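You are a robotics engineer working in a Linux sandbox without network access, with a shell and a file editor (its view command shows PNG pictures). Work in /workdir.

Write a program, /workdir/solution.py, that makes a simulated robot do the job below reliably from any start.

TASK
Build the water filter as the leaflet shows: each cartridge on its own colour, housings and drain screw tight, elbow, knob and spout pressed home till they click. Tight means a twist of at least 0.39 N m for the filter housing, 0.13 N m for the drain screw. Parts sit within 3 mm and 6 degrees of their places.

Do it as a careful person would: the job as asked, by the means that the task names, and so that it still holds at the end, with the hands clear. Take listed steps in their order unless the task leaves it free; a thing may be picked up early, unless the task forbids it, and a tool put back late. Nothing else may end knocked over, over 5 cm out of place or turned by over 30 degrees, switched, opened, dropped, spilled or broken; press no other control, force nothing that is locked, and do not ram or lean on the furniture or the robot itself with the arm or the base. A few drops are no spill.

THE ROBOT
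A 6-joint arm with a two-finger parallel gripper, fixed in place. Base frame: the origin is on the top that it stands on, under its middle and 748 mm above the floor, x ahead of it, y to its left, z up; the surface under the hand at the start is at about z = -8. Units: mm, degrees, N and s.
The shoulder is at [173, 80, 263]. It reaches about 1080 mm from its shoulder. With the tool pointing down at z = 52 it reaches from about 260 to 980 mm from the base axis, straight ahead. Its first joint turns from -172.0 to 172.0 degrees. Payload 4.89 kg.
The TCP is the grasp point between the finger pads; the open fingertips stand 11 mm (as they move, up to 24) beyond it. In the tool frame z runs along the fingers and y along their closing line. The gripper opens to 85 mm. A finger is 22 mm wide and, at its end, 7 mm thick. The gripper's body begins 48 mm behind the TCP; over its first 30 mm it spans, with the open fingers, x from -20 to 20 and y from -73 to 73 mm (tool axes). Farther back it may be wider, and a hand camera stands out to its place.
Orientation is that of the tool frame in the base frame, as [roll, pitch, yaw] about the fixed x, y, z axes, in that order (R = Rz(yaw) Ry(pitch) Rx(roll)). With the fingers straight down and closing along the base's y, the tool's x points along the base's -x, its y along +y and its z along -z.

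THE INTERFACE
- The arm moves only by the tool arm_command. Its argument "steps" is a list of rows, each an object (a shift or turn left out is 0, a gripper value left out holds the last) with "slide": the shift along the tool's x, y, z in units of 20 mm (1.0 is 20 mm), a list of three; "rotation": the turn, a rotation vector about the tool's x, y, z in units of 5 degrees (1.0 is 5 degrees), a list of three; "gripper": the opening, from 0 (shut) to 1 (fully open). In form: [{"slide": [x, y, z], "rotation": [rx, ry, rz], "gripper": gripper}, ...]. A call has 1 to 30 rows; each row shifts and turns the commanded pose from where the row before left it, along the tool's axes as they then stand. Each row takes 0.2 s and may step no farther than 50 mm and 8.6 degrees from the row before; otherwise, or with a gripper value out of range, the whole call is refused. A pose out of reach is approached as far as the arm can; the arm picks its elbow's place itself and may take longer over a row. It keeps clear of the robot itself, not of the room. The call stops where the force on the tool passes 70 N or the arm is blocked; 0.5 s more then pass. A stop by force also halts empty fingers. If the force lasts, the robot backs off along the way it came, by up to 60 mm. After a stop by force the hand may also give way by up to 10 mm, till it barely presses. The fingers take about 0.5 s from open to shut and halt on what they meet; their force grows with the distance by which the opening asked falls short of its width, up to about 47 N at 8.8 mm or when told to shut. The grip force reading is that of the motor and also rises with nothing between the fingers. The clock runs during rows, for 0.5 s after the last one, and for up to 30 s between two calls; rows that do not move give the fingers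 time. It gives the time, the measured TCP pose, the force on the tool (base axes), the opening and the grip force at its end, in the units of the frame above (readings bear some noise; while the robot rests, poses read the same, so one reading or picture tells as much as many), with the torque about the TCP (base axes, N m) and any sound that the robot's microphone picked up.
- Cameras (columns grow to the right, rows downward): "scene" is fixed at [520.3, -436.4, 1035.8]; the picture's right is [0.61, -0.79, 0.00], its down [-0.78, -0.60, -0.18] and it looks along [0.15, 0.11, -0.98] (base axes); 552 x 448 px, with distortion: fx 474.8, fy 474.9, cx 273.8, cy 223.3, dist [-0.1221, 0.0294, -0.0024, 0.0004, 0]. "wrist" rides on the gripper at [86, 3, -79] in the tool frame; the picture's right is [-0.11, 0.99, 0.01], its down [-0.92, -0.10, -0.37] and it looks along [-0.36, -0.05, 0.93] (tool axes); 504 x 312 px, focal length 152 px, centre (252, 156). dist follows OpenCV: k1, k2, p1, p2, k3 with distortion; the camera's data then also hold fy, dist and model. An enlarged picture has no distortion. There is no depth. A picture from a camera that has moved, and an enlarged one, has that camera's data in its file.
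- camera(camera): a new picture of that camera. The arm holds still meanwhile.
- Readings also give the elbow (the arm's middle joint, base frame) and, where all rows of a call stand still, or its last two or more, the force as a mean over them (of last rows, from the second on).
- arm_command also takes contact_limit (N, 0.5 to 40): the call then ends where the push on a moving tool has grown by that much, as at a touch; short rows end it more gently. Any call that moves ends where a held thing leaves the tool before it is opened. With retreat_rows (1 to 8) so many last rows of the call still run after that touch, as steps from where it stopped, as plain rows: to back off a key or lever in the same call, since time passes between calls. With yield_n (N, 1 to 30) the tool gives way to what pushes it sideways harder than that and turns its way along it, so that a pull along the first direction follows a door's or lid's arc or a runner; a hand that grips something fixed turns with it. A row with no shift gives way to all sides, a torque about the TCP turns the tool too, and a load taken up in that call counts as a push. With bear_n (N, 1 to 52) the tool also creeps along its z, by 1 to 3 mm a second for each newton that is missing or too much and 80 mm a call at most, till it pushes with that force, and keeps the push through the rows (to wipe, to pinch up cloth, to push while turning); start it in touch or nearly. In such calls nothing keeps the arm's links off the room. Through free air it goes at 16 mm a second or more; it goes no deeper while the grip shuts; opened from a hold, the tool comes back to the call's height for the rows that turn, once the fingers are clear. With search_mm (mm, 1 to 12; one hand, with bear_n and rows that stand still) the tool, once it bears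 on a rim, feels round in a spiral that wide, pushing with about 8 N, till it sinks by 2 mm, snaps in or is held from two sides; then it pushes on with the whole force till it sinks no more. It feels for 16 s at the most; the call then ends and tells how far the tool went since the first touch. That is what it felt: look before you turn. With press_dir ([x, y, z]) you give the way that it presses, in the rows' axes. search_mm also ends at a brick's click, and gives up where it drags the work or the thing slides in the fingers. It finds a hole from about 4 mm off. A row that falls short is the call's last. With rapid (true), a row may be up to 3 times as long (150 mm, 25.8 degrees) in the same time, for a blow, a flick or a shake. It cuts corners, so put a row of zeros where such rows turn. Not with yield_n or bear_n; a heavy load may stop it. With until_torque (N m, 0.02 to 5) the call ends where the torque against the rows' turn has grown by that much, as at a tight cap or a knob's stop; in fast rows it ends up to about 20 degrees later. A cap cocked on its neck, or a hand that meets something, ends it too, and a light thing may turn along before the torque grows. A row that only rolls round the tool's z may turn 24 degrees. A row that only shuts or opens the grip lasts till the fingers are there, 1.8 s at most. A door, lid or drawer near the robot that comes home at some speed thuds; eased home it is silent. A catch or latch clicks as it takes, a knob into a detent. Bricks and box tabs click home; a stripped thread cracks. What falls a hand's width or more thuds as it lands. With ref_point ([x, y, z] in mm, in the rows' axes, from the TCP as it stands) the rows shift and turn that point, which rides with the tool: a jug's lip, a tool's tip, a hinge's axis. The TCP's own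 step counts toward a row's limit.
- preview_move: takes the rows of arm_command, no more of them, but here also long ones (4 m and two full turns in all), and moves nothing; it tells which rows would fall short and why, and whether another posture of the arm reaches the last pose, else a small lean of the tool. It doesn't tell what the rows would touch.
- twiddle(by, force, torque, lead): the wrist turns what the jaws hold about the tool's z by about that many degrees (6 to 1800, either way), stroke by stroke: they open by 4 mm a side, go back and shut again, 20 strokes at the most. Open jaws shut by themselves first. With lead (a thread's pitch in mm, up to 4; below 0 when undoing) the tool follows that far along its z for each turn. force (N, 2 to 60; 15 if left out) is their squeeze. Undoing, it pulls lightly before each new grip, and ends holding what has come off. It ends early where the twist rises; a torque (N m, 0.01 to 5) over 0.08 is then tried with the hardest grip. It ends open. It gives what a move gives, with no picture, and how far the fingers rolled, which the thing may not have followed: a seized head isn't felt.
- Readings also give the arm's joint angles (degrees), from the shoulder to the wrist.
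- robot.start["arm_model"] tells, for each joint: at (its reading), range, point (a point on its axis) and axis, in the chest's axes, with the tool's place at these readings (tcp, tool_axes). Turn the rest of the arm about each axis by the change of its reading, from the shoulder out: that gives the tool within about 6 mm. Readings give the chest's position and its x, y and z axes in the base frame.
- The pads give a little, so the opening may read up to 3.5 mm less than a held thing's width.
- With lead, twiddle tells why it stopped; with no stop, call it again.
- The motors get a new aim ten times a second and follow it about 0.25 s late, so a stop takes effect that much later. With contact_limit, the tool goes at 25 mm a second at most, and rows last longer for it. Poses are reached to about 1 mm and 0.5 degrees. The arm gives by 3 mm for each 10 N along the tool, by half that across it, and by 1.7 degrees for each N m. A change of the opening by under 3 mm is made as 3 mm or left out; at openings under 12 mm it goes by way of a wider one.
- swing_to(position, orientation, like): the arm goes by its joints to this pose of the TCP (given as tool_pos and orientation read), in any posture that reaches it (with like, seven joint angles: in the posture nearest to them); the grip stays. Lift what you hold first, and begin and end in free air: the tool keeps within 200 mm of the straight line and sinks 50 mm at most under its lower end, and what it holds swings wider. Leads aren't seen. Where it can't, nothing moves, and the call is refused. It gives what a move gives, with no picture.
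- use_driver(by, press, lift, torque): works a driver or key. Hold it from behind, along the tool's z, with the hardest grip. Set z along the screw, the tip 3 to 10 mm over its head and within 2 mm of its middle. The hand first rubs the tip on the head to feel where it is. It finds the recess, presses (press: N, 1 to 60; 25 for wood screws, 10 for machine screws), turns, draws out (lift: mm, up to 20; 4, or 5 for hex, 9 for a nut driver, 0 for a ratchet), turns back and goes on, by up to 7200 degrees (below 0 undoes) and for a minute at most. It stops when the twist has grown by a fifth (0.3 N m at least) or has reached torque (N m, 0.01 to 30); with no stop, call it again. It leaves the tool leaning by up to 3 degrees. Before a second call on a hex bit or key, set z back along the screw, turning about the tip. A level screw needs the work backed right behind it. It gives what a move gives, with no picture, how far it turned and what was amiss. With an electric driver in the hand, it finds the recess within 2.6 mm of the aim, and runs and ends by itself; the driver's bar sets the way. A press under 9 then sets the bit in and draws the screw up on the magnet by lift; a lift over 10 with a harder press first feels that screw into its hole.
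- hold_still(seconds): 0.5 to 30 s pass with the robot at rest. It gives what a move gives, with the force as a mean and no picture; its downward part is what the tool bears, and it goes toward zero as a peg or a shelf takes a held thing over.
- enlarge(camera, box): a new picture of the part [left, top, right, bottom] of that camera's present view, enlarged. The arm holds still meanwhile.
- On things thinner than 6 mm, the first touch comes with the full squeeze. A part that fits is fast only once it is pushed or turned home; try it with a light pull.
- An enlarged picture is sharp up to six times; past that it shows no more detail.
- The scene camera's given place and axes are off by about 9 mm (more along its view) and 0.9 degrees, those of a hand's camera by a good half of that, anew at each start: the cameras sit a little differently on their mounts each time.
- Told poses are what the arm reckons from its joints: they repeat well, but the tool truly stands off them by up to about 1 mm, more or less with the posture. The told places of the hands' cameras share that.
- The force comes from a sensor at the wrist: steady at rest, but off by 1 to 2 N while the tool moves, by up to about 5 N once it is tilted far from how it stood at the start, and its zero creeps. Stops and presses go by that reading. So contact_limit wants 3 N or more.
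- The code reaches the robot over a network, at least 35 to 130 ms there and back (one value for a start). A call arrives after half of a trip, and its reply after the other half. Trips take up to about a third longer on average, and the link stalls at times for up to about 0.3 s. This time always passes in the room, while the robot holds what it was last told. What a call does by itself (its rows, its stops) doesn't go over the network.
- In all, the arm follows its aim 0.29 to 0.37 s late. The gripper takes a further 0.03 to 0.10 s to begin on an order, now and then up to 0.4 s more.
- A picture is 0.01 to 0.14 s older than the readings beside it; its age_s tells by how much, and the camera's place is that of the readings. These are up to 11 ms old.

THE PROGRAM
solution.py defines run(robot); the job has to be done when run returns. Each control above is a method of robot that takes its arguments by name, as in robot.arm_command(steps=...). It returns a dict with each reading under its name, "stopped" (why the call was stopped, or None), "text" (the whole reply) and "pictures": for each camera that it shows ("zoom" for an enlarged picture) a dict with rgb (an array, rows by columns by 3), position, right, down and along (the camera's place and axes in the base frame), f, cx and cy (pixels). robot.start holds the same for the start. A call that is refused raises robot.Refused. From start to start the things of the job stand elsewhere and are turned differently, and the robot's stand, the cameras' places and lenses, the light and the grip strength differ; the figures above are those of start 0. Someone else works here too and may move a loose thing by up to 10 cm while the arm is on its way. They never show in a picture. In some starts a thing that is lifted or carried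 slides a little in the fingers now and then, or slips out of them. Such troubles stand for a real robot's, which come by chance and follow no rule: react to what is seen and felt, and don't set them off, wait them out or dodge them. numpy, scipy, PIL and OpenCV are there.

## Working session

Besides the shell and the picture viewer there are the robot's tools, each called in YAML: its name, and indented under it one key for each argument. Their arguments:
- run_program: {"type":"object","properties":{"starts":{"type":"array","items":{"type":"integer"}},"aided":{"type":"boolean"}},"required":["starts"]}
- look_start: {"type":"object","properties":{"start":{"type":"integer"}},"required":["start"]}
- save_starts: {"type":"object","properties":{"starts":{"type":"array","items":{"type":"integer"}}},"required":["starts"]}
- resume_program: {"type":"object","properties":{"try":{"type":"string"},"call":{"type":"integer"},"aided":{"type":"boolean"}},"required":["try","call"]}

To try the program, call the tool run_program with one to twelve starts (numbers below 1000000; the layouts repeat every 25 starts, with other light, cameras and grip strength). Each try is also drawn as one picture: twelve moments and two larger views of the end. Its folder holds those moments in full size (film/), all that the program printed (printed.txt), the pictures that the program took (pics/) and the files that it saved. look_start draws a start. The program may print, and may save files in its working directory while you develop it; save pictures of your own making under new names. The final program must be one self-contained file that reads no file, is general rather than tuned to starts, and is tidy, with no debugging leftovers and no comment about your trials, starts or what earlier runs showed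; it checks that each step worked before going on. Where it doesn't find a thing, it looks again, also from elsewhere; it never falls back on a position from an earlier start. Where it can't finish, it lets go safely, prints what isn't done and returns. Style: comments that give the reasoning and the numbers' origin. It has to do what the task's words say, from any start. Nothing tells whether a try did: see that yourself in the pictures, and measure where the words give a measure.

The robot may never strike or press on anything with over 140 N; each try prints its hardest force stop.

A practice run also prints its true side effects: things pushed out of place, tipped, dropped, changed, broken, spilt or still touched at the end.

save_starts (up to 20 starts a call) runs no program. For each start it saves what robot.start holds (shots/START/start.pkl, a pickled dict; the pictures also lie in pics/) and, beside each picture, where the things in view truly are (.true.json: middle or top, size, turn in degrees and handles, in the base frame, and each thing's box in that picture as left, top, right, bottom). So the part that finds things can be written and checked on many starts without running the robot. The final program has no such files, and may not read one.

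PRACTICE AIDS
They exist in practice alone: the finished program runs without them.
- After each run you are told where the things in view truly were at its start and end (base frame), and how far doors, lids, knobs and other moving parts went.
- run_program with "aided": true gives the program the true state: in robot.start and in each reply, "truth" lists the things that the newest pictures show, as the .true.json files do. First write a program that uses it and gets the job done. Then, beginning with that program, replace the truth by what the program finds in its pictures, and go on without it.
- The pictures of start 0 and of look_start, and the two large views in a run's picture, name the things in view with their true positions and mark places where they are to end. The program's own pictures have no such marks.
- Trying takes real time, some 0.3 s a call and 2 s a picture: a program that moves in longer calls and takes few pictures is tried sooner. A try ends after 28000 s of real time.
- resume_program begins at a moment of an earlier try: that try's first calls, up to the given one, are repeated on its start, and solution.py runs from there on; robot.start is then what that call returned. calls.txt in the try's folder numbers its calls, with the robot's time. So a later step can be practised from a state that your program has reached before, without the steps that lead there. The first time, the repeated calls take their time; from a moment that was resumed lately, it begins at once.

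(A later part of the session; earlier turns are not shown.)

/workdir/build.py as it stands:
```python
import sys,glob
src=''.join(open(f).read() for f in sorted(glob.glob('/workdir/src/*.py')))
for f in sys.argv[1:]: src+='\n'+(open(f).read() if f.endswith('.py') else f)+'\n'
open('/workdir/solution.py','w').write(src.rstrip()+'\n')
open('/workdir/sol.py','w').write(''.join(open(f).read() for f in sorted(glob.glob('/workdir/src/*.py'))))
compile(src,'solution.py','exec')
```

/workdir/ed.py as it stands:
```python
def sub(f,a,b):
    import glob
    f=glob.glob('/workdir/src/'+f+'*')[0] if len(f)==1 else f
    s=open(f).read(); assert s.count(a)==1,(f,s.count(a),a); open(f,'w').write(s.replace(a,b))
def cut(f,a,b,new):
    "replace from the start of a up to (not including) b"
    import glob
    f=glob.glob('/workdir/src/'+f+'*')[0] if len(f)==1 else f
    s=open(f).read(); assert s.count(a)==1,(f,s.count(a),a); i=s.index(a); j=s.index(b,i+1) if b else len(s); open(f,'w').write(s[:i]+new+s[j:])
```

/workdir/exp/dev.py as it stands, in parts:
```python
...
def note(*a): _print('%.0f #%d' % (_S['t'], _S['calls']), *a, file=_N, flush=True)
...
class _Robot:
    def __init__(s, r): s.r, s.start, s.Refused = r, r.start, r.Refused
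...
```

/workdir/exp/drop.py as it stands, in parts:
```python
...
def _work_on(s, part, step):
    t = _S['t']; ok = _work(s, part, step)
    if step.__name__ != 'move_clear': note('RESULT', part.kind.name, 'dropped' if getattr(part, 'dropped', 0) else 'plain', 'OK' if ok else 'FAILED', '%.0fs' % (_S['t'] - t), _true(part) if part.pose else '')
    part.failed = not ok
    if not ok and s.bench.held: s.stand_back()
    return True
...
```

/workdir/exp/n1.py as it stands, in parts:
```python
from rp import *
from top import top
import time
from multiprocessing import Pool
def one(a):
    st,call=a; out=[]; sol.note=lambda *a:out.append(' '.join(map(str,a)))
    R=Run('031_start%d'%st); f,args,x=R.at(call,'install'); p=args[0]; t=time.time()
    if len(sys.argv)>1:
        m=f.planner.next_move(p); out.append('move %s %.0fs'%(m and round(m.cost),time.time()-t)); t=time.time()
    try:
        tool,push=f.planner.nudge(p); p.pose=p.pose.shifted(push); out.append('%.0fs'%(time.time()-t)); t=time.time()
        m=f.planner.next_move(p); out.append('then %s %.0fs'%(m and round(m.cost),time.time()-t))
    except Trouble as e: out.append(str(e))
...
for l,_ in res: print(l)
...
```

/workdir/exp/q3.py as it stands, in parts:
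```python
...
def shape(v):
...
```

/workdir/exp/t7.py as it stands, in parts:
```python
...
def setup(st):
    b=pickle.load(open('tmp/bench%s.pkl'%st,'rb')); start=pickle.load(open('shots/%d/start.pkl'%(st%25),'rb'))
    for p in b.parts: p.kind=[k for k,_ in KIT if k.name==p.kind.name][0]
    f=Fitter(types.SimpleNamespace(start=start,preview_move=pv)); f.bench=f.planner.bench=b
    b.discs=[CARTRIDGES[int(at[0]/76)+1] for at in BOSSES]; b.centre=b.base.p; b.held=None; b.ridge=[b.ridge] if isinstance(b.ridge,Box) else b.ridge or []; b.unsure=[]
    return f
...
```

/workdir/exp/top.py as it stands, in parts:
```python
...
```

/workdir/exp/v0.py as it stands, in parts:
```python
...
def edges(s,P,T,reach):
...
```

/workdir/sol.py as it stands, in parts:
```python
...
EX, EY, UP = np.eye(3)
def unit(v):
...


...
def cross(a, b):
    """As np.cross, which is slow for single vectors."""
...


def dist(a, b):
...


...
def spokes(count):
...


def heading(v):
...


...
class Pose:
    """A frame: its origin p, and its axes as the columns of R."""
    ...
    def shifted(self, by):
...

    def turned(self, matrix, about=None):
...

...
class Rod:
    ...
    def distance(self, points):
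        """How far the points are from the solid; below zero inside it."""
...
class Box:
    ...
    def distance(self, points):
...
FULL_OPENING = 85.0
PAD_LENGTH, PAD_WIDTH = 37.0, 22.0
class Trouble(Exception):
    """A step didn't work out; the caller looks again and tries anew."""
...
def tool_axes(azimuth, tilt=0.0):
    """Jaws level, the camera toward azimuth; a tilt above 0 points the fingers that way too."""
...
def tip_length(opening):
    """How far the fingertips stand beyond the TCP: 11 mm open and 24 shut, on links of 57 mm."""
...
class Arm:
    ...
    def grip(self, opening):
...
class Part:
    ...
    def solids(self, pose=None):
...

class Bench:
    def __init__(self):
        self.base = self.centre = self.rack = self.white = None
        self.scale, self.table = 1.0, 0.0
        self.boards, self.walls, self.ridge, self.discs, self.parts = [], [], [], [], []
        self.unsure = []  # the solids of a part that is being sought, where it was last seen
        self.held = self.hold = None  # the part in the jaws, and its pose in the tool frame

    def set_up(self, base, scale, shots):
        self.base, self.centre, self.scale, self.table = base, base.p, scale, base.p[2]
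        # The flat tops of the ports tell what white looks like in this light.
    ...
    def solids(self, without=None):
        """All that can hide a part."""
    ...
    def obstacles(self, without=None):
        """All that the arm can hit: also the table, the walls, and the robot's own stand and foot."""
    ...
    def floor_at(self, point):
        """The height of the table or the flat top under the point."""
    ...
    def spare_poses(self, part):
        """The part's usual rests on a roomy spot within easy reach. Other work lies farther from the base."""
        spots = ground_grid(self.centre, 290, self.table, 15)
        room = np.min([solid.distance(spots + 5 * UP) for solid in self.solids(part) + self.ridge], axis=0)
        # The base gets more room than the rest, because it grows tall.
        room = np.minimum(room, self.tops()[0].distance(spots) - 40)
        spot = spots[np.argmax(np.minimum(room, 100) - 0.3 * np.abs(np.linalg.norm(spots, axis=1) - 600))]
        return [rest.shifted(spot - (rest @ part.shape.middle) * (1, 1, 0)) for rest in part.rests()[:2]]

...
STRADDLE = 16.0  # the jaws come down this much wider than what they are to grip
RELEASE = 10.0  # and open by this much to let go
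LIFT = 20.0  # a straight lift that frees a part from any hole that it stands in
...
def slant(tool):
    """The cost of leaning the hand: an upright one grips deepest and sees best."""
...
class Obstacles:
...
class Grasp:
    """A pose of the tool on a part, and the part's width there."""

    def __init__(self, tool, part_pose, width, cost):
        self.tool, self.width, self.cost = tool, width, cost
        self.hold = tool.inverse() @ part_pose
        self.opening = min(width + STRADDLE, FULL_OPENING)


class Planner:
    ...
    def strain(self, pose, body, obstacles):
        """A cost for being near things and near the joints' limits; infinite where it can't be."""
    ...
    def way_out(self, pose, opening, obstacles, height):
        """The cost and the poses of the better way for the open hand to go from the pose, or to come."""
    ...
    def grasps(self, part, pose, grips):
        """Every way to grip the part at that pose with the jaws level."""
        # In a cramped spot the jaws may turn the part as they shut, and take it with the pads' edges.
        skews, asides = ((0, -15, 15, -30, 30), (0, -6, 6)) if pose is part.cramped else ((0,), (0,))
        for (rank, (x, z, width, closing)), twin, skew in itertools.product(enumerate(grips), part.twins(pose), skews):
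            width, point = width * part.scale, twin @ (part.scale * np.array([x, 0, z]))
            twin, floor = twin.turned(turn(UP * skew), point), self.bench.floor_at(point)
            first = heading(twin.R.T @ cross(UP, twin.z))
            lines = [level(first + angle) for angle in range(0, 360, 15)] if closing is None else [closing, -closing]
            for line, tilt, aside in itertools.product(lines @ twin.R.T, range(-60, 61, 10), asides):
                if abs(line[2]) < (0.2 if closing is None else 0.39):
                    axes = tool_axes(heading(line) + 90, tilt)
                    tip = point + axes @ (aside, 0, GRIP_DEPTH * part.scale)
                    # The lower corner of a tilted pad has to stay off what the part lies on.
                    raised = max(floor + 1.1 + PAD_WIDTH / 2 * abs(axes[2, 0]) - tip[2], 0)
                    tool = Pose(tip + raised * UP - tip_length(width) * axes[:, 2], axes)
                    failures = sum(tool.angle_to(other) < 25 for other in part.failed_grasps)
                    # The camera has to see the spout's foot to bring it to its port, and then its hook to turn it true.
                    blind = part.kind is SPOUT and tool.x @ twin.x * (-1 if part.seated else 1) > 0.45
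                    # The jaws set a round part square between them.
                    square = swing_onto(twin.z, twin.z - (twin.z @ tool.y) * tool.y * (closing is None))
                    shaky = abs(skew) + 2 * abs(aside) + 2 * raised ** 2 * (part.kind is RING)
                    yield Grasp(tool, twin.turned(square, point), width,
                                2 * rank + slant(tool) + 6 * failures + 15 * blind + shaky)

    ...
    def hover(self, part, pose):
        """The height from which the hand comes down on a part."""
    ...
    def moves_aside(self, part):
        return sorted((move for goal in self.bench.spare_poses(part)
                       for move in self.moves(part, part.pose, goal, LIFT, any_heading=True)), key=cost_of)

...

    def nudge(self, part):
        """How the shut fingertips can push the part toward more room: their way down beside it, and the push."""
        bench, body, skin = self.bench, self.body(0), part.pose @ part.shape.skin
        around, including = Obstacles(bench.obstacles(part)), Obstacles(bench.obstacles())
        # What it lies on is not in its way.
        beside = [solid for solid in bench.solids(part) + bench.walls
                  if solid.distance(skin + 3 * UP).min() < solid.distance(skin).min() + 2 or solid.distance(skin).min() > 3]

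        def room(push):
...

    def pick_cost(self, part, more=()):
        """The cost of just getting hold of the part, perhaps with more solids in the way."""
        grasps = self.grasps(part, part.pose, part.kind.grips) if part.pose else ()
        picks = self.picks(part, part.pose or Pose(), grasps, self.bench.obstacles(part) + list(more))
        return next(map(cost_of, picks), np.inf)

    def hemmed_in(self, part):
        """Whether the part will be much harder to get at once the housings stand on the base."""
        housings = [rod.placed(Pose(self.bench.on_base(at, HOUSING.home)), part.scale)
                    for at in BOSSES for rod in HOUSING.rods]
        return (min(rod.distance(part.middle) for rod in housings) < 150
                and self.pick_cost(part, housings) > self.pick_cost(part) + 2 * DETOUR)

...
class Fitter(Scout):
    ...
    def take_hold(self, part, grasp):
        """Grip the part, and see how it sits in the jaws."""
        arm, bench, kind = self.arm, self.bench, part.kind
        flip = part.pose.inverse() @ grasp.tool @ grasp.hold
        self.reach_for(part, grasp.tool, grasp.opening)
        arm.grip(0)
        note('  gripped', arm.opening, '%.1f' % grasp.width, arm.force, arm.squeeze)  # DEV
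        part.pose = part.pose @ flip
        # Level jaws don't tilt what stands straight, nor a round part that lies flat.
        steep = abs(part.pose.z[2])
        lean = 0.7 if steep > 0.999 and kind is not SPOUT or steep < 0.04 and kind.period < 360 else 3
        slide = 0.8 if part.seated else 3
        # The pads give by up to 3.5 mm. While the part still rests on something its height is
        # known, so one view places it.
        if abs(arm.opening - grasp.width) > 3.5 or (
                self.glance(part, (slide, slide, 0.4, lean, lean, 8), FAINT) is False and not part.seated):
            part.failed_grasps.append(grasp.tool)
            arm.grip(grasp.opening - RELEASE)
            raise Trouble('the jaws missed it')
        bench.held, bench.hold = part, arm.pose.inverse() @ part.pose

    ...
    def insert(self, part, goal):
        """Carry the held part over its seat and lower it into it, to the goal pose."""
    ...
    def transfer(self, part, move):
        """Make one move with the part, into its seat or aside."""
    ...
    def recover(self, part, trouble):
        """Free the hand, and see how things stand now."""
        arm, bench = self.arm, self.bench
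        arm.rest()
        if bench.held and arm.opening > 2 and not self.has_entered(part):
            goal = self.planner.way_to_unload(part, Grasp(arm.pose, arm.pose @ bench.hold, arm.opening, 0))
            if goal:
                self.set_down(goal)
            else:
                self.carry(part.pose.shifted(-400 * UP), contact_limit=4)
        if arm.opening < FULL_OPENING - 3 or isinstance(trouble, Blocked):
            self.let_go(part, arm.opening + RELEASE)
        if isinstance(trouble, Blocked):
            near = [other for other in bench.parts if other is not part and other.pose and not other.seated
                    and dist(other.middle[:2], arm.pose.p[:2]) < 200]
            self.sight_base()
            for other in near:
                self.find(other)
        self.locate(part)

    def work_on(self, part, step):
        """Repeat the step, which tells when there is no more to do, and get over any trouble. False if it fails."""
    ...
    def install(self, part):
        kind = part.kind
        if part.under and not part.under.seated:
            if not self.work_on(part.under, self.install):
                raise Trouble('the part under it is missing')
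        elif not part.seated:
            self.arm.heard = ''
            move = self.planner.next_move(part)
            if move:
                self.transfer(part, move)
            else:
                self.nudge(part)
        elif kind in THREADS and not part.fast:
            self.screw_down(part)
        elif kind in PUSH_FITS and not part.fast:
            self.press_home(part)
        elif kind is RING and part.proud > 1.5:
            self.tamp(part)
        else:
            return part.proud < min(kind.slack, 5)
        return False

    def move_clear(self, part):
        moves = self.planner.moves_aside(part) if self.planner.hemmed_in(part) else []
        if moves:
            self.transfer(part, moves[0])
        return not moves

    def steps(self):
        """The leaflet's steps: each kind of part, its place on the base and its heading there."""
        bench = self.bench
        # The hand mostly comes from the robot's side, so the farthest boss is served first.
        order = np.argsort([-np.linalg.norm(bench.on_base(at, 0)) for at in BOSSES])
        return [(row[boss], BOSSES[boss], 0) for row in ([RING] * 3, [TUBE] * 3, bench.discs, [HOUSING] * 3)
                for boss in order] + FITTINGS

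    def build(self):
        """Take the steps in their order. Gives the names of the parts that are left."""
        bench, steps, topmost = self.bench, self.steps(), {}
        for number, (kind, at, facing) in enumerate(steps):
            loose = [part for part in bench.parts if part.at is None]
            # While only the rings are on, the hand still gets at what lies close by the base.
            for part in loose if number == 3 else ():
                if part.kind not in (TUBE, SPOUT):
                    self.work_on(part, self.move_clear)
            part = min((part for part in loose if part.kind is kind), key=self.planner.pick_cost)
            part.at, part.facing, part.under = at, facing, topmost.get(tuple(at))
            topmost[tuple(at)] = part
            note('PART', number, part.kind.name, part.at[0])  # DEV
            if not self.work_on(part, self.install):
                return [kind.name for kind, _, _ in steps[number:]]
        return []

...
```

```bash
cd /workdir && export OMP_NUM_THREADS=1 OPENBLAS_NUM_THREADS=1 && cat > tmp/e3.py <<'EOF'
import sys; sys.path.insert(0,'/workdir')
from ed import *
cut('g','    def nudge(self','    def pick_cost','''    def pushes(self, part):
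        """For each way that the part can slide, the shift that brings it most room within easy reach, and that room."""
        skin = part.pose @ part.shape.skin
        # What it lies on is not in its way.
        beside = [solid for solid in self.bench.solids(part) + self.bench.walls
                  if solid.distance(skin + 3 * UP).min() < solid.distance(skin).min() + 2]
        for way in spokes(36):
            rooms, pushes = [], np.outer(np.arange(0, 40 + 1.5 * part.shape.reach, 10), way)
            gaps = np.min([solid.distance(skin + pushes[:, None]) for solid in beside], axis=0)
            for push, gap in zip(pushes, gaps):
                # It glances off what it only grazes.
                if gap.min() < min(gaps[0].min(), 0) - 8:
                    break
                rooms.append(np.minimum(gap, 60).mean() + min(gap.min(), 0) - 0.1 * awkward(part.middle + push))
            if len(rooms) > 3:
                yield pushes[3 + np.argmax(rooms[3:])], max(rooms[3:])

    def nudge(self, part):
        """Where the shut fingertips come down beside the part to push it toward more room, and the push."""
        bench, body, skin = self.bench, self.body(0), part.pose @ part.shape.skin
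        bulk, options = skin.mean(axis=0), []
        for (push, room), azimuth, tilt in itertools.product(self.pushes(part), range(0, 360, 90), range(-45, 46, 15)):
            way, axes, edgewise = unit(push), tool_axes(heading(push) + azimuth, tilt), azimuth % 180 == 0
            # The tips meet it in line with its bulk, so that it doesn't just swing round.
            in_line = np.abs((skin - bulk) @ cross(UP, way)) < 14
            behind = ((bulk - skin[in_line]) @ way).max(initial=0) + 14 + edgewise * (4 + 20 * abs(axes[2, 0]))
            lowest = bench.floor_at(bulk) + 3 + PAD_WIDTH / 2 * abs(axes[2, 0])
            for rise in (max(lowest - bulk[2], -8), 8):
                tool = Pose(bulk - behind * way + rise * UP - tip_length(0) * axes[:, 2], axes)
                options.append((slant(tool) + 5 * edgewise + max(rise, 0) - room, tool, push))
        around, including = Obstacles(bench.obstacles(part)), Obstacles(bench.obstacles())
        best = (np.inf, None, None)
        for cost, tool, push in sorted(options, key=lambda option: option[0]):
            if cost < best[0]:
                cost += max(self.strain(tool.shifted(share * push), body, around) for share in np.linspace(0, 1, 6))
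            if cost < best[0]:
                cost += self.way_out(tool, 0, including, self.hover(part, part.pose))[0]
            if cost < best[0]:
                best = cost, tool, push
        if best[1] is None:
            raise Trouble('no way to grip it')
        note('  nudge %.0f' % best[0], best[2], 'az %.0f tilt %.0f' % (heading(best[1].y) + 90, np.degrees(np.arcsin(best[1].x[2]))))  # DEV
        return best[1:]

''')
sub('f','''- 0.3 * np.abs(np.linalg.norm(spots, axis=1) - 600))]''','''- 0.3 * awkward(spots))]''')
sub('f','''

class Bench:''','''

def awkward(points):
    """How far the points are from the middle of the arm's reach."""
    return np.abs(np.linalg.norm(points[..., :2], axis=-1) - 600)


class Bench:''')
sub('g','''        return sorted((move for goal in self.bench.spare_poses(part)
                       for move in self.moves(part, part.pose, goal, LIFT, any_heading=True)), key=cost_of)''','''        # Gripped where it was propped up, it may not quite come down to the table before the fingertips do.
        goals = [goal.shifted(5 * UP * (part.pose is part.cramped)) for goal in self.bench.spare_poses(part)]
        return sorted((move for goal in goals for move in self.moves(part, part.pose, goal, LIFT, any_heading=True)),
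                      key=cost_of)''')
sub('g','''    def hemmed_in(self''','''    def blocks(self, other, part):
        """Whether the other part is loose, and all that keeps the hand from the part."""
        if other is part or other.seated or not other.pose or dist(other.middle, part.middle) > 200:
            return False
        pose, other.pose = other.pose, None
        without, other.pose = self.pick_cost(part), pose
        return without < np.inf and self.pick_cost(part) == np.inf

    def hemmed_in(self''')
# narrower straddle in cramped spots
sub('g','''    def __init__(self, tool, part_pose, width, cost):''','''    def __init__(self, tool, part_pose, width, cost=0.0, straddle=STRADDLE):''')
sub('g','''min(width + STRADDLE, FULL_OPENING)''','''min(width + straddle, FULL_OPENING)''')
sub('g','''        # In a cramped spot the jaws may turn the part as they shut, and take it with the pads' edges.
        skews, asides = ((0, -15, 15, -30, 30), (0, -6, 6)) if pose is part.cramped else ((0,), (0,))
''','''        skews, asides, straddles = (0,), (0,), (STRADDLE,)
        if pose is part.cramped:
            # Then the jaws may turn the part as they shut, take it with the pads' edges, and come down close by it.
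            skews, asides, straddles = (0, -15, 15, -30, 30), (0, -6, 6), (STRADDLE, 6)
''')
sub('g','''                    yield Grasp(tool, twin.turned(square, point), width,
                                2 * rank + slant(tool) + 6 * failures + 15 * blind + shaky)''','''                    cost = 2 * rank + slant(tool) + 6 * failures + 15 * blind + shaky
                    for straddle in straddles:
                        yield Grasp(tool, twin.turned(square, point), width, cost + STRADDLE - straddle, straddle)''')
sub('i','arm.grip(grasp.opening - RELEASE)','arm.grip(grasp.width + 6)')
sub('i','arm.pose @ bench.hold, arm.opening, 0))','arm.pose @ bench.hold, arm.opening))')
sub('i','''            else:
                self.nudge(part)
''','''            else:
                self.make_room(part)
''')
cut('i','    def move_clear(self','    def steps','''    def move_aside(self, part, needed):
        """Bring the part to a roomy spot, if that is needed and can be done."""
        def step(_):
            moves = self.planner.moves_aside(part) if needed(part) else []
            if moves:
                self.transfer(part, moves[0])
            return not moves

        self.work_on(part, step)

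    def make_room(self, part):
        """Free a part that the jaws can't get at: move its neighbour aside, or else push it out."""
        in_the_way = functools.partial(self.planner.blocks, part=part)
        for other in filter(in_the_way, self.bench.parts):
            self.move_aside(other, in_the_way)
            if not in_the_way(other):
                return
        self.nudge(part)

''')
sub('i','''self.work_on(part, self.move_clear)''','''self.move_aside(part, self.planner.hemmed_in)''')
sub('i','in_the_way = functools','blocks = functools');sub('i','filter(in_the_way,','filter(blocks,');sub('i','(other, in_the_way)','(other, blocks)');sub('i','not in_the_way(other)','not blocks(other)')
sub('exp/drop.py',"!= 'move_clear'","!= 'step'")
EOF
python3 tmp/e3.py && python3 build.py exp/dev.py && sed -i "s/^    try:/    out.append(str([o.kind.name for o in f.bench.parts if f.planner.blocks(o,p)]))\n    try:/" exp/n1.py && rm -f tmp/m1.png; time python3 exp/n1.py 1
```

```text
230 housing: move 103 5s | [] |   nudge -8 [-112.6   65.     0. ] az 150 tilt 0 | 10s | then 24 0s
238 housing: move None 3s | [] |   nudge -14 [-131.6   47.9    0. ] az 160 tilt -15 | 2s | then 64 6s
249 white cartridge: move None 5s | [] |   nudge -20 [-37.6 103.4   0. ] az 200 tilt 30 | 7s | then 10 1s
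235 elbow: move None 1s | [] |   nudge -42 [ 30. -52.   0.] az 210 tilt 0 | 3s | then 112 3s
233 knob: move None 16s | [] |   nudge 5 [-26.  15.   0.] az 240 tilt 30 | 9s | then 73 20s
235 spout: move 95 3s | [] |   nudge 2 [ 41.  112.8   0. ] az 160 tilt -15 | 1s | then 93 4s
229 elbow: move 102 3s | [] |   nudge 40 [37.6 13.7  0. ] az 20 tilt 45 | 3s | then None 1s
real	1m10.265s
user	1m50.916s
sys	0m0.463s
```

```bash
cd /workdir && export OMP_NUM_THREADS=1 OPENBLAS_NUM_THREADS=1 && sed -i "s/for p in b.parts: p.kind=/for p in b.parts: p.cramped=None; p.kind=/" exp/t7.py && time python3 exp/t7.py 200 204 207 211 2>&1 | cut -c1-400; ls runs | awk -F_ '{print $1}' | sort -u | tail -12 | while read r; do echo $r $(ls -d runs/${r}_* | sed 's/.*start//' | tr '\n' ' '); done
```

```text
200: |ring -21/0>-17/-0 c2/8 6s |elbo 106/-10>-48/38 c7/36 |elbo 42/-10>74/-10 c2/7 |spou 34/-40>-103/-44 c9/35 [] total 35s previews 36
204: |ring -22/0>-18/0 c6/11 6s |ring -6/0>-21/0 c5/10 5s |tube -12/-10>-20/-10 c1/3 4s |elbo -140/40>-37/-50 c19/53 |elbo 60/-20>-25/-20 c6/12 [] total 38s previews 139
207: |ring -31/0>-12/0 c3/8 6s |hous 39/0>-14/-0 c3/42 (table) 5s |elbo -2/-20>-15/-20 c8/81 (table) |elbo -15/-40>-61/50 c12/47 |elbo 33/30>-37/30 c7/11 [] total 37s previews 312
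211: |ring -1/0>-11/0 c7/12 5s |hous 40/10>-12/10 c4/39 (table) 5s |elbo -9/-10>-11/-10 c8/81 (table) |elbo -11/40>-48/-50 c12/46 |elbo 49/-20>-40/-20 c6/11 [] total 37s previews 156
020 202 203 204 205 206 207 208 209
021 206
022 203 210 211 212 213 214 215 217
023 215
024 211 215 216 218 219 220 221 223
025 219
026 0
027 218
028 218
029 0
030 211 218 219 222 223 224 226 227
031 229 230 232 233 235 238 242 249
real	1m15.021s
user	2m25.685s
sys	0m0.051s
```

```bash
cd /workdir && python3 build.py exp/dev.py && rm -rf tmp/src_032 && cp -r src tmp/src_032 && grep -c "DROP at row" solution.py; wc -l solution.py
```

```text
0
2531 solution.py
```

run_program:
  starts: [253,254,255,256,257,258,259,260,262,263]
  aided: true

```text
start 253: the program ran to its end; ended at 1396 s after 943 calls; force stops 0; side effects: none; picture: runs/032_start253/film.png
truly, at the start (base frame, mm): filter base middle [689.0, -191.0, 23.0], turned 125.0 degrees; seal ring middle [476.0, -231.0, 12.0], turned 140.0 degrees; core tube middle [687.0, -531.0, 58.0], turned -8.0 degrees; sediment cartridge middle [440.0, -337.0, 46.0], turned -135.0 degrees; seal ring middle [522.0, -311.0, 12.0], turned -49.0 degrees; core tube middle [750.0, -492.0, 58.0], turned 141.0 degrees; carbon cartridge middle [560.0, 8.0, 46.0], turned -53.0 degrees; seal ring middle [567.0, -384.0, 12.0], turned -63.0 degrees; core tube middle [813.0, -452.0, 58.0], turned -99.0 degrees; resin cartridge middle [587.0, 64.0, 46.0], turned 154.0 degrees; filter housing middle [333.0, -313.0, 27.0], turned -4.0 degrees; filter housing middle [418.0, -120.0, 27.0], turned -51.0 degrees; filter housing middle [453.0, 90.0, 27.0], turned -30.0 degrees; inlet elbow middle [898.0, -518.0, 6.0],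 turned 60.0 degrees; drain screw middle [510.0, -438.0, 11.0], turned -41.0 degrees; flow knob middle [844.0, -521.0, 13.0], turned 141.0 degrees
truly, at the end (base frame, mm): filter base middle [691.0, -192.0, 23.0], turned 125.0 degrees; seal ring middle [720.0, -282.0, 32.0], turned 173.0 degrees; sediment cartridge middle [719.0, -281.0, 90.0], turned -110.0 degrees; seal ring middle [617.0, -135.0, 32.0], turned -24.0 degrees; carbon cartridge middle [667.0, -208.0, 90.0], turned -110.0 degrees; seal ring middle [668.0, -208.0, 32.0], turned -33.0 degrees; resin cartridge middle [616.0, -134.0, 90.0], turned 132.0 degrees; filter housing middle [616.0, -134.0, 100.0], turned -155.0 degrees; filter housing middle [668.0, -208.0, 100.0], turned -153.0 degrees; filter housing middle [720.0, -282.0, 100.0], turned -153.0 degrees; inlet elbow middle [802.0, -269.0, 50.0], turned 125.0 degrees; drain screw middle [755.0, -202.0, 44.0], turned -35.0 degrees; flow knob middle [704.0, -128.0, 46.0], turned 37.0 degrees; filter spout middle [682.0, -54.0, 106.0], turned 125.0 degrees
core tube: it has slipped out of the jaws
elbow: the jaws missed it
The water filter is built.

start 254: the program ran to its end; ended at 1234 s after 834 calls; force stops 0; side effects: none; picture: runs/032_start254/film.png
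truly, at the start (base frame, mm): filter base middle [629.0, -283.0, 17.0], turned -48.0 degrees; seal ring middle [471.0, -328.0, 9.0], turned 165.0 degrees; core tube middle [749.0, -581.0, 52.0], turned 1.0 degrees; sediment cartridge middle [660.0, -155.0, 40.0], turned -103.0 degrees; seal ring middle [541.0, -396.0, 9.0], turned 143.0 degrees; core tube middle [802.0, -530.0, 52.0], turned 75.0 degrees; carbon cartridge middle [500.0, -493.0, 40.0], turned -16.0 degrees; seal ring middle [611.0, -454.0, 9.0], turned -54.0 degrees; core tube middle [854.0, -480.0, 52.0], turned 13.0 degrees; resin cartridge middle [780.0, -236.0, 40.0], turned 168.0 degrees; filter housing middle [271.0, -147.0, 22.0], turned -32.0 degrees; filter housing middle [338.0, -397.0, 22.0], turned 145.0 degrees; filter housing middle [513.0, 39.0, 22.0], turned -10.0 degrees; inlet elbow middle [924.0, -503.0, 1.0], turned -79.0 degrees; drain screw middle [704.0, -443.0, 6.0], turned 127.0 degrees; flow knob middle [650.0, -659.0, 8.0], turned -139.0 degrees
truly, at the end (base frame, mm): filter base middle [627.0, -283.0, 17.0], turned -48.0 degrees; seal ring middle [588.0, -199.0, 26.0], turned 178.0 degrees; sediment cartridge middle [587.0, -199.0, 84.0], turned -102.0 degrees; seal ring middle [705.0, -331.0, 26.0], turned 159.0 degrees; carbon cartridge middle [648.0, -265.0, 84.0], turned 18.0 degrees; seal ring middle [647.0, -265.0, 26.0], turned -51.0 degrees; resin cartridge middle [706.0, -331.0, 84.0], turned 153.0 degrees; filter housing middle [588.0, -199.0, 93.0], turned 47.0 degrees; filter housing middle [706.0, -330.0, 93.0], turned 114.0 degrees; filter housing middle [647.0, -265.0, 93.0], turned 59.0 degrees; inlet elbow middle [509.0, -222.0, 44.0], turned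 -46.0 degrees; drain screw middle [562.0, -281.0, 38.0], turned 75.0 degrees; flow knob middle [621.0, -347.0, 40.0], turned -49.0 degrees; filter spout middle [652.0, -416.0, 99.0], turned -49.0 degrees
The water filter is built.

start 255: the program ran to its end; ended at 1327 s after 1089 calls; force stops 0; side effects: none; picture: runs/032_start255/film.png
truly, at the start (base frame, mm): filter base middle [661.0, -167.0, 21.0], turned -38.0 degrees; seal ring middle [524.0, -261.0, 13.0], turned 133.0 degrees; core tube middle [825.0, -447.0, 53.0], turned 62.0 degrees; sediment cartridge middle [473.0, -319.0, 42.0], turned -72.0 degrees; seal ring middle [604.0, -314.0, 13.0], turned -30.0 degrees; core tube middle [869.0, -394.0, 53.0], turned -6.0 degrees; carbon cartridge middle [439.0, -90.0, 42.0], turned 26.0 degrees; seal ring middle [678.0, -363.0, 13.0], turned 123.0 degrees; core tube middle [912.0, -342.0, 53.0], turned 39.0 degrees; resin cartridge middle [651.0, -22.0, 42.0], turned -99.0 degrees; filter housing middle [495.0, -13.0, 25.0], turned -128.0 degrees; filter housing middle [430.0, 122.0, 25.0], turned 105.0 degrees; filter housing middle [348.0, -251.0, 25.0], turned -132.0 degrees; inlet elbow middle [843.0, -228.0, 5.0], turned 99.0 degrees; drain screw middle [796.0, -131.0, 10.0], turned -18.0 degrees; flow knob middle [983.0, -367.0, 12.0], turned -151.0 degrees
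truly, at the end (base frame, mm): filter base middle [662.0, -166.0, 21.0], turned -38.0 degrees; seal ring middle [611.0, -95.0, 29.0], turned 180.0 degrees; sediment cartridge middle [611.0, -95.0, 83.0], turned -50.0 degrees; seal ring middle [742.0, -196.0, 29.0], turned 27.0 degrees; carbon cartridge middle [677.0, -146.0, 83.0], turned 32.0 degrees; seal ring middle [677.0, -146.0, 29.0], turned 122.0 degrees; resin cartridge middle [744.0, -196.0, 83.0], turned -119.0 degrees; filter housing middle [677.0, -146.0, 92.0], turned -129.0 degrees; filter housing middle [743.0, -197.0, 92.0], turned -113.0 degrees; filter housing middle [612.0, -95.0, 92.0], turned -128.0 degrees; inlet elbow middle [543.0, -129.0, 46.0], turned -38.0 degrees; drain screw middle [602.0, -175.0, 40.0], turned -54.0 degrees; flow knob middle [668.0, -226.0, 42.0], turned -129.0 degrees; filter spout middle [708.0, -285.0, 97.0], turned -37.0 degrees
seal ring: the jaws missed it
seal ring: the jaws missed it
The water filter is built.

start 256: the program ran to its end; ended at 1192 s after 784 calls; force stops 0; side effects: none; picture: runs/032_start256/film.png
truly, at the start (base frame, mm): filter base middle [659.0, -181.0, 18.0], turned -36.0 degrees; seal ring middle [554.0, -277.0, 8.0], turned 165.0 degrees; core tube middle [868.0, -564.0, 54.0], turned 113.0 degrees; sediment cartridge middle [539.0, -383.0, 41.0], turned 67.0 degrees; seal ring middle [636.0, -328.0, 8.0], turned 160.0 degrees; core tube middle [909.0, -503.0, 54.0], turned -80.0 degrees; carbon cartridge middle [661.0, 107.0, 41.0], turned -113.0 degrees; seal ring middle [717.0, -373.0, 8.0], turned 144.0 degrees; core tube middle [949.0, -442.0, 54.0], turned -14.0 degrees; resin cartridge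 middle [558.0, 30.0, 42.0], turned -56.0 degrees; filter housing middle [380.0, -102.0, 23.0], turned -66.0 degrees; filter housing middle [501.0, -65.0, 23.0], turned 50.0 degrees; filter housing middle [737.0, -48.0, 23.0], turned 128.0 degrees; inlet elbow middle [825.0, -160.0, 2.0], turned -14.0 degrees; drain screw middle [456.0, -274.0, 7.0], turned -13.0 degrees; flow knob middle [770.0, -464.0, 7.0], turned -124.0 degrees
truly, at the end (base frame, mm): filter base middle [659.0, -181.0, 18.0], turned -36.0 degrees; seal ring middle [675.0, -159.0, 27.0], turned 165.0 degrees; sediment cartridge middle [601.0, -106.0, 86.0], turned 83.0 degrees; seal ring middle [747.0, -212.0, 27.0], turned 161.0 degrees; carbon cartridge middle [675.0, -158.0, 86.0], turned -133.0 degrees; seal ring middle [602.0, -107.0, 27.0], turned 145.0 degrees; resin cartridge middle [747.0, -212.0, 86.0], turned -76.0 degrees; filter housing middle [602.0, -107.0, 95.0], turned -61.0 degrees; filter housing middle [675.0, -159.0, 95.0], turned -61.0 degrees; filter housing middle [747.0, -211.0, 95.0], turned 61.0 degrees; inlet elbow middle [529.0, -146.0, 46.0], turned -38.0 degrees; drain screw middle [595.0, -194.0, 40.0], turned 39.0 degrees; flow knob middle [667.0, -246.0, 42.0], turned 145.0 degrees; filter spout middle [712.0, -308.0, 101.0], turned -36.0 degrees
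The water filter is built.

start 257: the program ran to its end; ended at 1353 s after 1047 calls; force stops 0; side effects: none; picture: runs/032_start257/film.png
truly, at the start (base frame, mm): filter base middle [674.0, -119.0, 18.0], turned 130.0 degrees; seal ring middle [537.0, -217.0, 8.0], turned -76.0 degrees; core tube middle [801.0, -383.0, 53.0], turned 104.0 degrees; sediment cartridge middle [385.0, 22.0, 41.0], turned 37.0 degrees; seal ring middle [581.0, -295.0, 8.0], turned 133.0 degrees; core tube middle [849.0, -329.0, 53.0], turned -102.0 degrees; carbon cartridge middle [533.0, 87.0, 41.0], turned 120.0 degrees; seal ring middle [635.0, -366.0, 8.0], turned -67.0 degrees; core tube middle [897.0, -274.0, 53.0], turned -146.0 degrees; resin cartridge middle [369.0, -177.0, 41.0], turned -94.0 degrees; filter housing middle [266.0, -62.0, 22.0], turned -133.0 degrees; filter housing middle [464.0, -36.0, 23.0], turned -81.0 degrees; filter housing middle [538.0, 207.0, 23.0], turned 54.0 degrees; inlet elbow middle [979.0, -325.0, 2.0], turned -108.0 degrees; drain screw middle [915.0, -368.0, 7.0], turned -141.0 degrees; flow knob middle [729.0, -433.0, 8.0], turned 9.0 degrees
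truly, at the end (base frame, mm): filter base middle [674.0, -119.0, 18.0], turned 130.0 degrees; seal ring middle [654.0, -136.0, 27.0], turned -47.0 degrees; sediment cartridge middle [711.0, -205.0, 84.0], turned 19.0 degrees; carbon cartridge middle [654.0, -136.0, 84.0], turned 98.0 degrees; seal ring middle [597.0, -70.0, 27.0], turned -22.0 degrees; resin cartridge middle [597.0, -70.0, 84.0], turned -51.0 degrees; filter housing middle [597.0, -69.0, 94.0], turned -176.0 degrees; filter housing middle [654.0, -137.0, 94.0], turned -175.0 degrees; filter housing middle [710.0, -204.0, 94.0], turned -148.0 degrees; inlet elbow middle [790.0, -184.0, 45.0], turned 133.0 degrees; drain screw middle [738.0, -123.0, 39.0], turned -170.0 degrees; flow knob middle [681.0, -56.0, 41.0], turned -94.0 degrees; filter spout middle [653.0, 14.0, 100.0], turned 129.0 degrees
seal ring: it has slipped out of the jaws
The water filter is built.

start 258: the program ran to its end; ended at 1274 s after 1001 calls; force stops 0; side effects: none; picture: runs/032_start258/film.png
truly, at the start (base frame, mm): filter base middle [613.0, -139.0, 21.0], turned 158.0 degrees; seal ring middle [429.0, -210.0, 13.0], turned -30.0 degrees; core tube middle [847.0, -412.0, 52.0], turned -43.0 degrees; sediment cartridge middle [623.0, -6.0, 41.0], turned 23.0 degrees; seal ring middle [513.0, -259.0, 13.0], turned -43.0 degrees; core tube middle [890.0, -363.0, 52.0], turned 99.0 degrees; carbon cartridge middle [287.0, -305.0, 41.0], turned -134.0 degrees; seal ring middle [582.0, -311.0, 13.0], turned 144.0 degrees; core tube middle [933.0, -314.0, 52.0], turned 122.0 degrees; resin cartridge middle [442.0, -309.0, 41.0], turned 150.0 degrees; filter housing middle [414.0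, -36.0, 25.0], turned -111.0 degrees; filter housing middle [342.0, 16.0, 25.0], turned 43.0 degrees; filter housing middle [518.0, 48.0, 25.0], turned -83.0 degrees; inlet elbow middle [687.0, -39.0, 6.0], turned 71.0 degrees; drain screw middle [778.0, -89.0, 11.0], turned -173.0 degrees; flow knob middle [627.0, -498.0, 12.0], turned 3.0 degrees
truly, at the end (base frame, mm): filter base middle [612.0, -139.0, 21.0], turned 158.0 degrees; seal ring middle [529.0, -132.0, 29.0], turned -33.0 degrees; sediment cartridge middle [676.0, -191.0, 81.0], turned 15.0 degrees; seal ring middle [677.0, -192.0, 29.0], turned -43.0 degrees; carbon cartridge middle [603.0, -162.0, 81.0], turned -95.0 degrees; seal ring middle [603.0, -162.0, 29.0], turned 145.0 degrees; resin cartridge middle [530.0, -132.0, 81.0], turned -177.0 degrees; filter housing middle [603.0, -162.0, 89.0], turned -172.0 degrees; filter housing middle [529.0, -132.0, 89.0], turned 172.0 degrees; filter housing middle [676.0, -191.0, 89.0], turned -82.0 degrees; inlet elbow middle [731.0, -142.0, 45.0], turned 157.0 degrees; drain screw middle [664.0, -115.0, 40.0], turned 2.0 degrees; flow knob middle [591.0, -85.0, 41.0], turned -67.0 degrees; filter spout middle [539.0, -41.0, 94.0], turned 158.0 degrees
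The water filter is built.

start 259: the program ran to its end; ended at 1297 s after 1005 calls; force stops 0; side effects: none; picture: runs/032_start259/film.png
truly, at the start (base frame, mm): filter base middle [636.0, -276.0, 14.0], turned -37.0 degrees; seal ring middle [485.0, -301.0, 6.0], turned -66.0 degrees; core tube middle [752.0, -521.0, 46.0], turned 13.0 degrees; sediment cartridge middle [529.0, -42.0, 35.0], turned 92.0 degrees; seal ring middle [530.0, -379.0, 6.0], turned -61.0 degrees; core tube middle [803.0, -477.0, 46.0], turned -171.0 degrees; carbon cartridge middle [656.0, -76.0, 35.0], turned -72.0 degrees; seal ring middle [584.0, -449.0, 6.0], turned -43.0 degrees; core tube middle [854.0, -434.0, 46.0], turned 112.0 degrees; resin cartridge middle [517.0, -152.0, 35.0], turned 13.0 degrees; filter housing middle [365.0, -195.0, 18.0], turned 163.0 degrees; filter housing middle [380.0, -26.0, 18.0], turned -81.0 degrees; filter housing middle [495.0, 70.0, 18.0], turned 141.0 degrees; inlet elbow middle [691.0, -505.0, -1.0], turned -126.0 degrees; drain screw middle [891.0, -484.0, 4.0], turned 166.0 degrees; flow knob middle [810.0, -277.0, 6.0], turned 141.0 degrees
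truly, at the end (base frame, mm): filter base middle [637.0, -275.0, 14.0], turned -38.0 degrees; seal ring middle [588.0, -206.0, 22.0], turned -52.0 degrees; sediment cartridge middle [588.0, -205.0, 76.0], turned 88.0 degrees; seal ring middle [717.0, -305.0, 22.0], turned -43.0 degrees; carbon cartridge middle [652.0, -254.0, 76.0], turned -83.0 degrees; seal ring middle [652.0, -255.0, 22.0], turned -13.0 degrees; resin cartridge middle [717.0, -305.0, 76.0], turned 30.0 degrees; filter housing middle [653.0, -255.0, 84.0], turned -35.0 degrees; filter housing middle [588.0, -205.0, 84.0], turned 56.0 degrees; filter housing middle [717.0, -305.0, 84.0], turned 161.0 degrees; inlet elbow middle [520.0, -239.0, 39.0], turned -37.0 degrees; drain screw middle [579.0, -284.0, 33.0], turned 11.0 degrees; flow knob middle [643.0, -334.0, 35.0], turned -126.0 degrees; filter spout middle [682.0, -392.0, 90.0], turned -40.0 degrees
housing: it has slipped out of the jaws
The water filter is built.

start 260: the program ran to its end; ended at 1323 s after 1269 calls; force stops 0; side effects: none; picture: runs/032_start260/film.png
truly, at the start (base frame, mm): filter base middle [666.0, -172.0, 20.0], turned -24.0 degrees; seal ring middle [408.0, -155.0, 14.0], turned 176.0 degrees; core tube middle [815.0, -377.0, 52.0], turned -175.0 degrees; sediment cartridge middle [556.0, -12.0, 41.0], turned -63.0 degrees; seal ring middle [487.0, -210.0, 14.0], turned -48.0 degrees; core tube middle [867.0, -338.0, 52.0], turned -166.0 degrees; carbon cartridge middle [471.0, -10.0, 41.0], turned 62.0 degrees; seal ring middle [570.0, -263.0, 14.0], turned 124.0 degrees; core tube middle [918.0, -298.0, 52.0], turned -179.0 degrees; resin cartridge middle [301.0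, -272.0, 41.0], turned -158.0 degrees; filter housing middle [328.0, -27.0, 25.0], turned -115.0 degrees; filter housing middle [402.0, 134.0, 25.0], turned 136.0 degrees; filter housing middle [560.0, 181.0, 24.0], turned 137.0 degrees; inlet elbow middle [800.0, -518.0, 5.0], turned 139.0 degrees; drain screw middle [944.0, -345.0, 10.0], turned 141.0 degrees; flow knob middle [877.0, -442.0, 12.0], turned -164.0 degrees
truly, at the end (base frame, mm): filter base middle [665.0, -171.0, 20.0], turned -24.0 degrees; sediment cartridge middle [603.0, -116.0, 80.0], turned -79.0 degrees; seal ring middle [676.0, -149.0, 28.0], turned -51.0 degrees; carbon cartridge middle [676.0, -150.0, 80.0], turned 53.0 degrees; seal ring middle [747.0, -182.0, 28.0], turned 122.0 degrees; resin cartridge middle [748.0, -182.0, 80.0], turned -118.0 degrees; filter housing middle [603.0, -117.0, 88.0], turned -100.0 degrees; filter housing middle [675.0, -149.0, 88.0], turned -100.0 degrees; filter housing middle [748.0, -182.0, 88.0], turned 0.0 degrees; inlet elbow middle [547.0, -164.0, 45.0], turned -25.0 degrees; drain screw middle [612.0, -193.0, 39.0], turned 111.0 degrees; flow knob middle [684.0, -226.0, 41.0], turned -69.0 degrees; filter spout middle [734.0, -272.0, 94.0], turned -26.0 degrees; seal rest middle [484.0, -221.0, 5.0], turned -34.0 degrees
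seal ring: it has shifted
elbow: the jaws missed it
spout: it has shifted
The water filter is built.

start 262: the program ran to its end; ended at 1442 s after 1020 calls; force stops 0; side effects: none; picture: runs/032_start262/film.png
truly, at the start (base frame, mm): filter base middle [664.0, -227.0, 13.0], turned -41.0 degrees; seal ring middle [510.0, -240.0, 6.0], turned -19.0 degrees; core tube middle [814.0, -448.0, 45.0], turned 19.0 degrees; sediment cartridge middle [357.0, -86.0, 34.0], turned -122.0 degrees; seal ring middle [586.0, -301.0, 6.0], turned 154.0 degrees; core tube middle [862.0, -404.0, 45.0], turned -94.0 degrees; carbon cartridge middle [495.0, -147.0, 34.0], turned -46.0 degrees; seal ring middle [648.0, -359.0, 6.0], turned -42.0 degrees; core tube middle [910.0, -359.0, 45.0], turned 135.0 degrees; resin cartridge middle [622.0, -43.0, 34.0], turned -43.0 degrees; filter housing middle [330.0, -339.0, 17.0], turned 88.0 degrees; filter housing middle [420.0, -48.0, 18.0], turned 135.0 degrees; filter housing middle [531.0, 91.0, 18.0], turned -154.0 degrees; inlet elbow middle [740.0, -120.0, -1.0], turned -87.0 degrees; drain screw middle [562.0, -405.0, 3.0], turned 92.0 degrees; flow knob middle [788.0, -160.0, 5.0], turned 153.0 degrees
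truly, at the end (base frame, mm): filter base middle [664.0, -227.0, 13.0], turned -41.0 degrees; seal ring middle [740.0, -260.0, 21.0], turned 5.0 degrees; sediment cartridge middle [619.0, -157.0, 73.0], turned -107.0 degrees; seal ring middle [621.0, -158.0, 21.0], turned 168.0 degrees; carbon cartridge middle [681.0, -209.0, 73.0], turned -39.0 degrees; seal ring middle [680.0, -209.0, 21.0], turned -26.0 degrees; resin cartridge middle [740.0, -261.0, 73.0], turned -54.0 degrees; filter housing middle [740.0, -261.0, 81.0], turned -39.0 degrees; filter housing middle [620.0, -157.0, 81.0], turned 130.0 degrees; filter housing middle [680.0, -209.0, 81.0], turned -155.0 degrees; inlet elbow middle [553.0, -187.0, 38.0], turned -40.0 degrees; drain screw middle [607.0, -233.0, 32.0], turned 96.0 degrees; flow knob middle [667.0, -285.0, 34.0], turned -136.0 degrees; filter spout middle [703.0, -344.0, 87.0], turned -40.0 degrees; seal rest middle [581.0, -299.0, -3.0], turned -41.0 degrees
The water filter is built.

start 263: the program ran to its end; ended at 1532 s after 1023 calls; force stops 0; side effects: none; picture: runs/032_start263/film.png
truly, at the start (base frame, mm): filter base middle [685.0, -89.0, 15.0], turned -28.0 degrees; seal ring middle [527.0, -161.0, 6.0], turned 139.0 degrees; core tube middle [820.0, -383.0, 49.0], turned 150.0 degrees; sediment cartridge middle [487.0, -260.0, 37.0], turned -90.0 degrees; seal ring middle [595.0, -228.0, 6.0], turned 162.0 degrees; core tube middle [857.0, -323.0, 49.0], turned 112.0 degrees; carbon cartridge middle [622.0, 99.0, 37.0], turned -71.0 degrees; seal ring middle [661.0, -291.0, 6.0], turned 131.0 degrees; core tube middle [893.0, -262.0, 49.0], turned -39.0 degrees; resin cartridge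 middle [692.0, 41.0, 37.0], turned -151.0 degrees; filter housing middle [430.0, 132.0, 20.0], turned 119.0 degrees; filter housing middle [494.0, 28.0, 20.0], turned -164.0 degrees; filter housing middle [431.0, -63.0, 20.0], turned -33.0 degrees; inlet elbow middle [872.0, -395.0, -1.0], turned 16.0 degrees; drain screw middle [608.0, -324.0, 4.0], turned -45.0 degrees; flow knob middle [693.0, -402.0, 6.0], turned -113.0 degrees
truly, at the end (base frame, mm): filter base middle [684.0, -89.0, 15.0], turned -29.0 degrees; sediment cartridge middle [622.0, -24.0, 80.0], turned -107.0 degrees; seal ring middle [696.0, -66.0, 24.0], turned -170.0 degrees; carbon cartridge middle [697.0, -66.0, 80.0], turned -85.0 degrees; seal ring middle [772.0, -108.0, 24.0], turned 163.0 degrees; resin cartridge middle [771.0, -108.0, 80.0], turned -162.0 degrees; filter housing middle [697.0, -66.0, 89.0], turned -2.0 degrees; filter housing middle [772.0, -108.0, 89.0], turned 38.0 degrees; filter housing middle [622.0, -24.0, 89.0], turned -106.0 degrees; inlet elbow middle [556.0, -70.0, 41.0], turned -29.0 degrees; drain screw middle [624.0, -108.0, 35.0], turned 142.0 degrees; flow knob middle [699.0, -149.0, 37.0], turned -30.0 degrees; filter spout middle [751.0, -205.0, 95.0], turned -24.0 degrees; seal rest middle [596.0, -223.0, -3.0], turned -44.0 degrees
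seal ring: it has slipped out of the jaws
white cartridge: it has slipped out of the jaws
drain screw: it has slipped out of the jaws
spout: it doesn't come up
The water filter is built.
```

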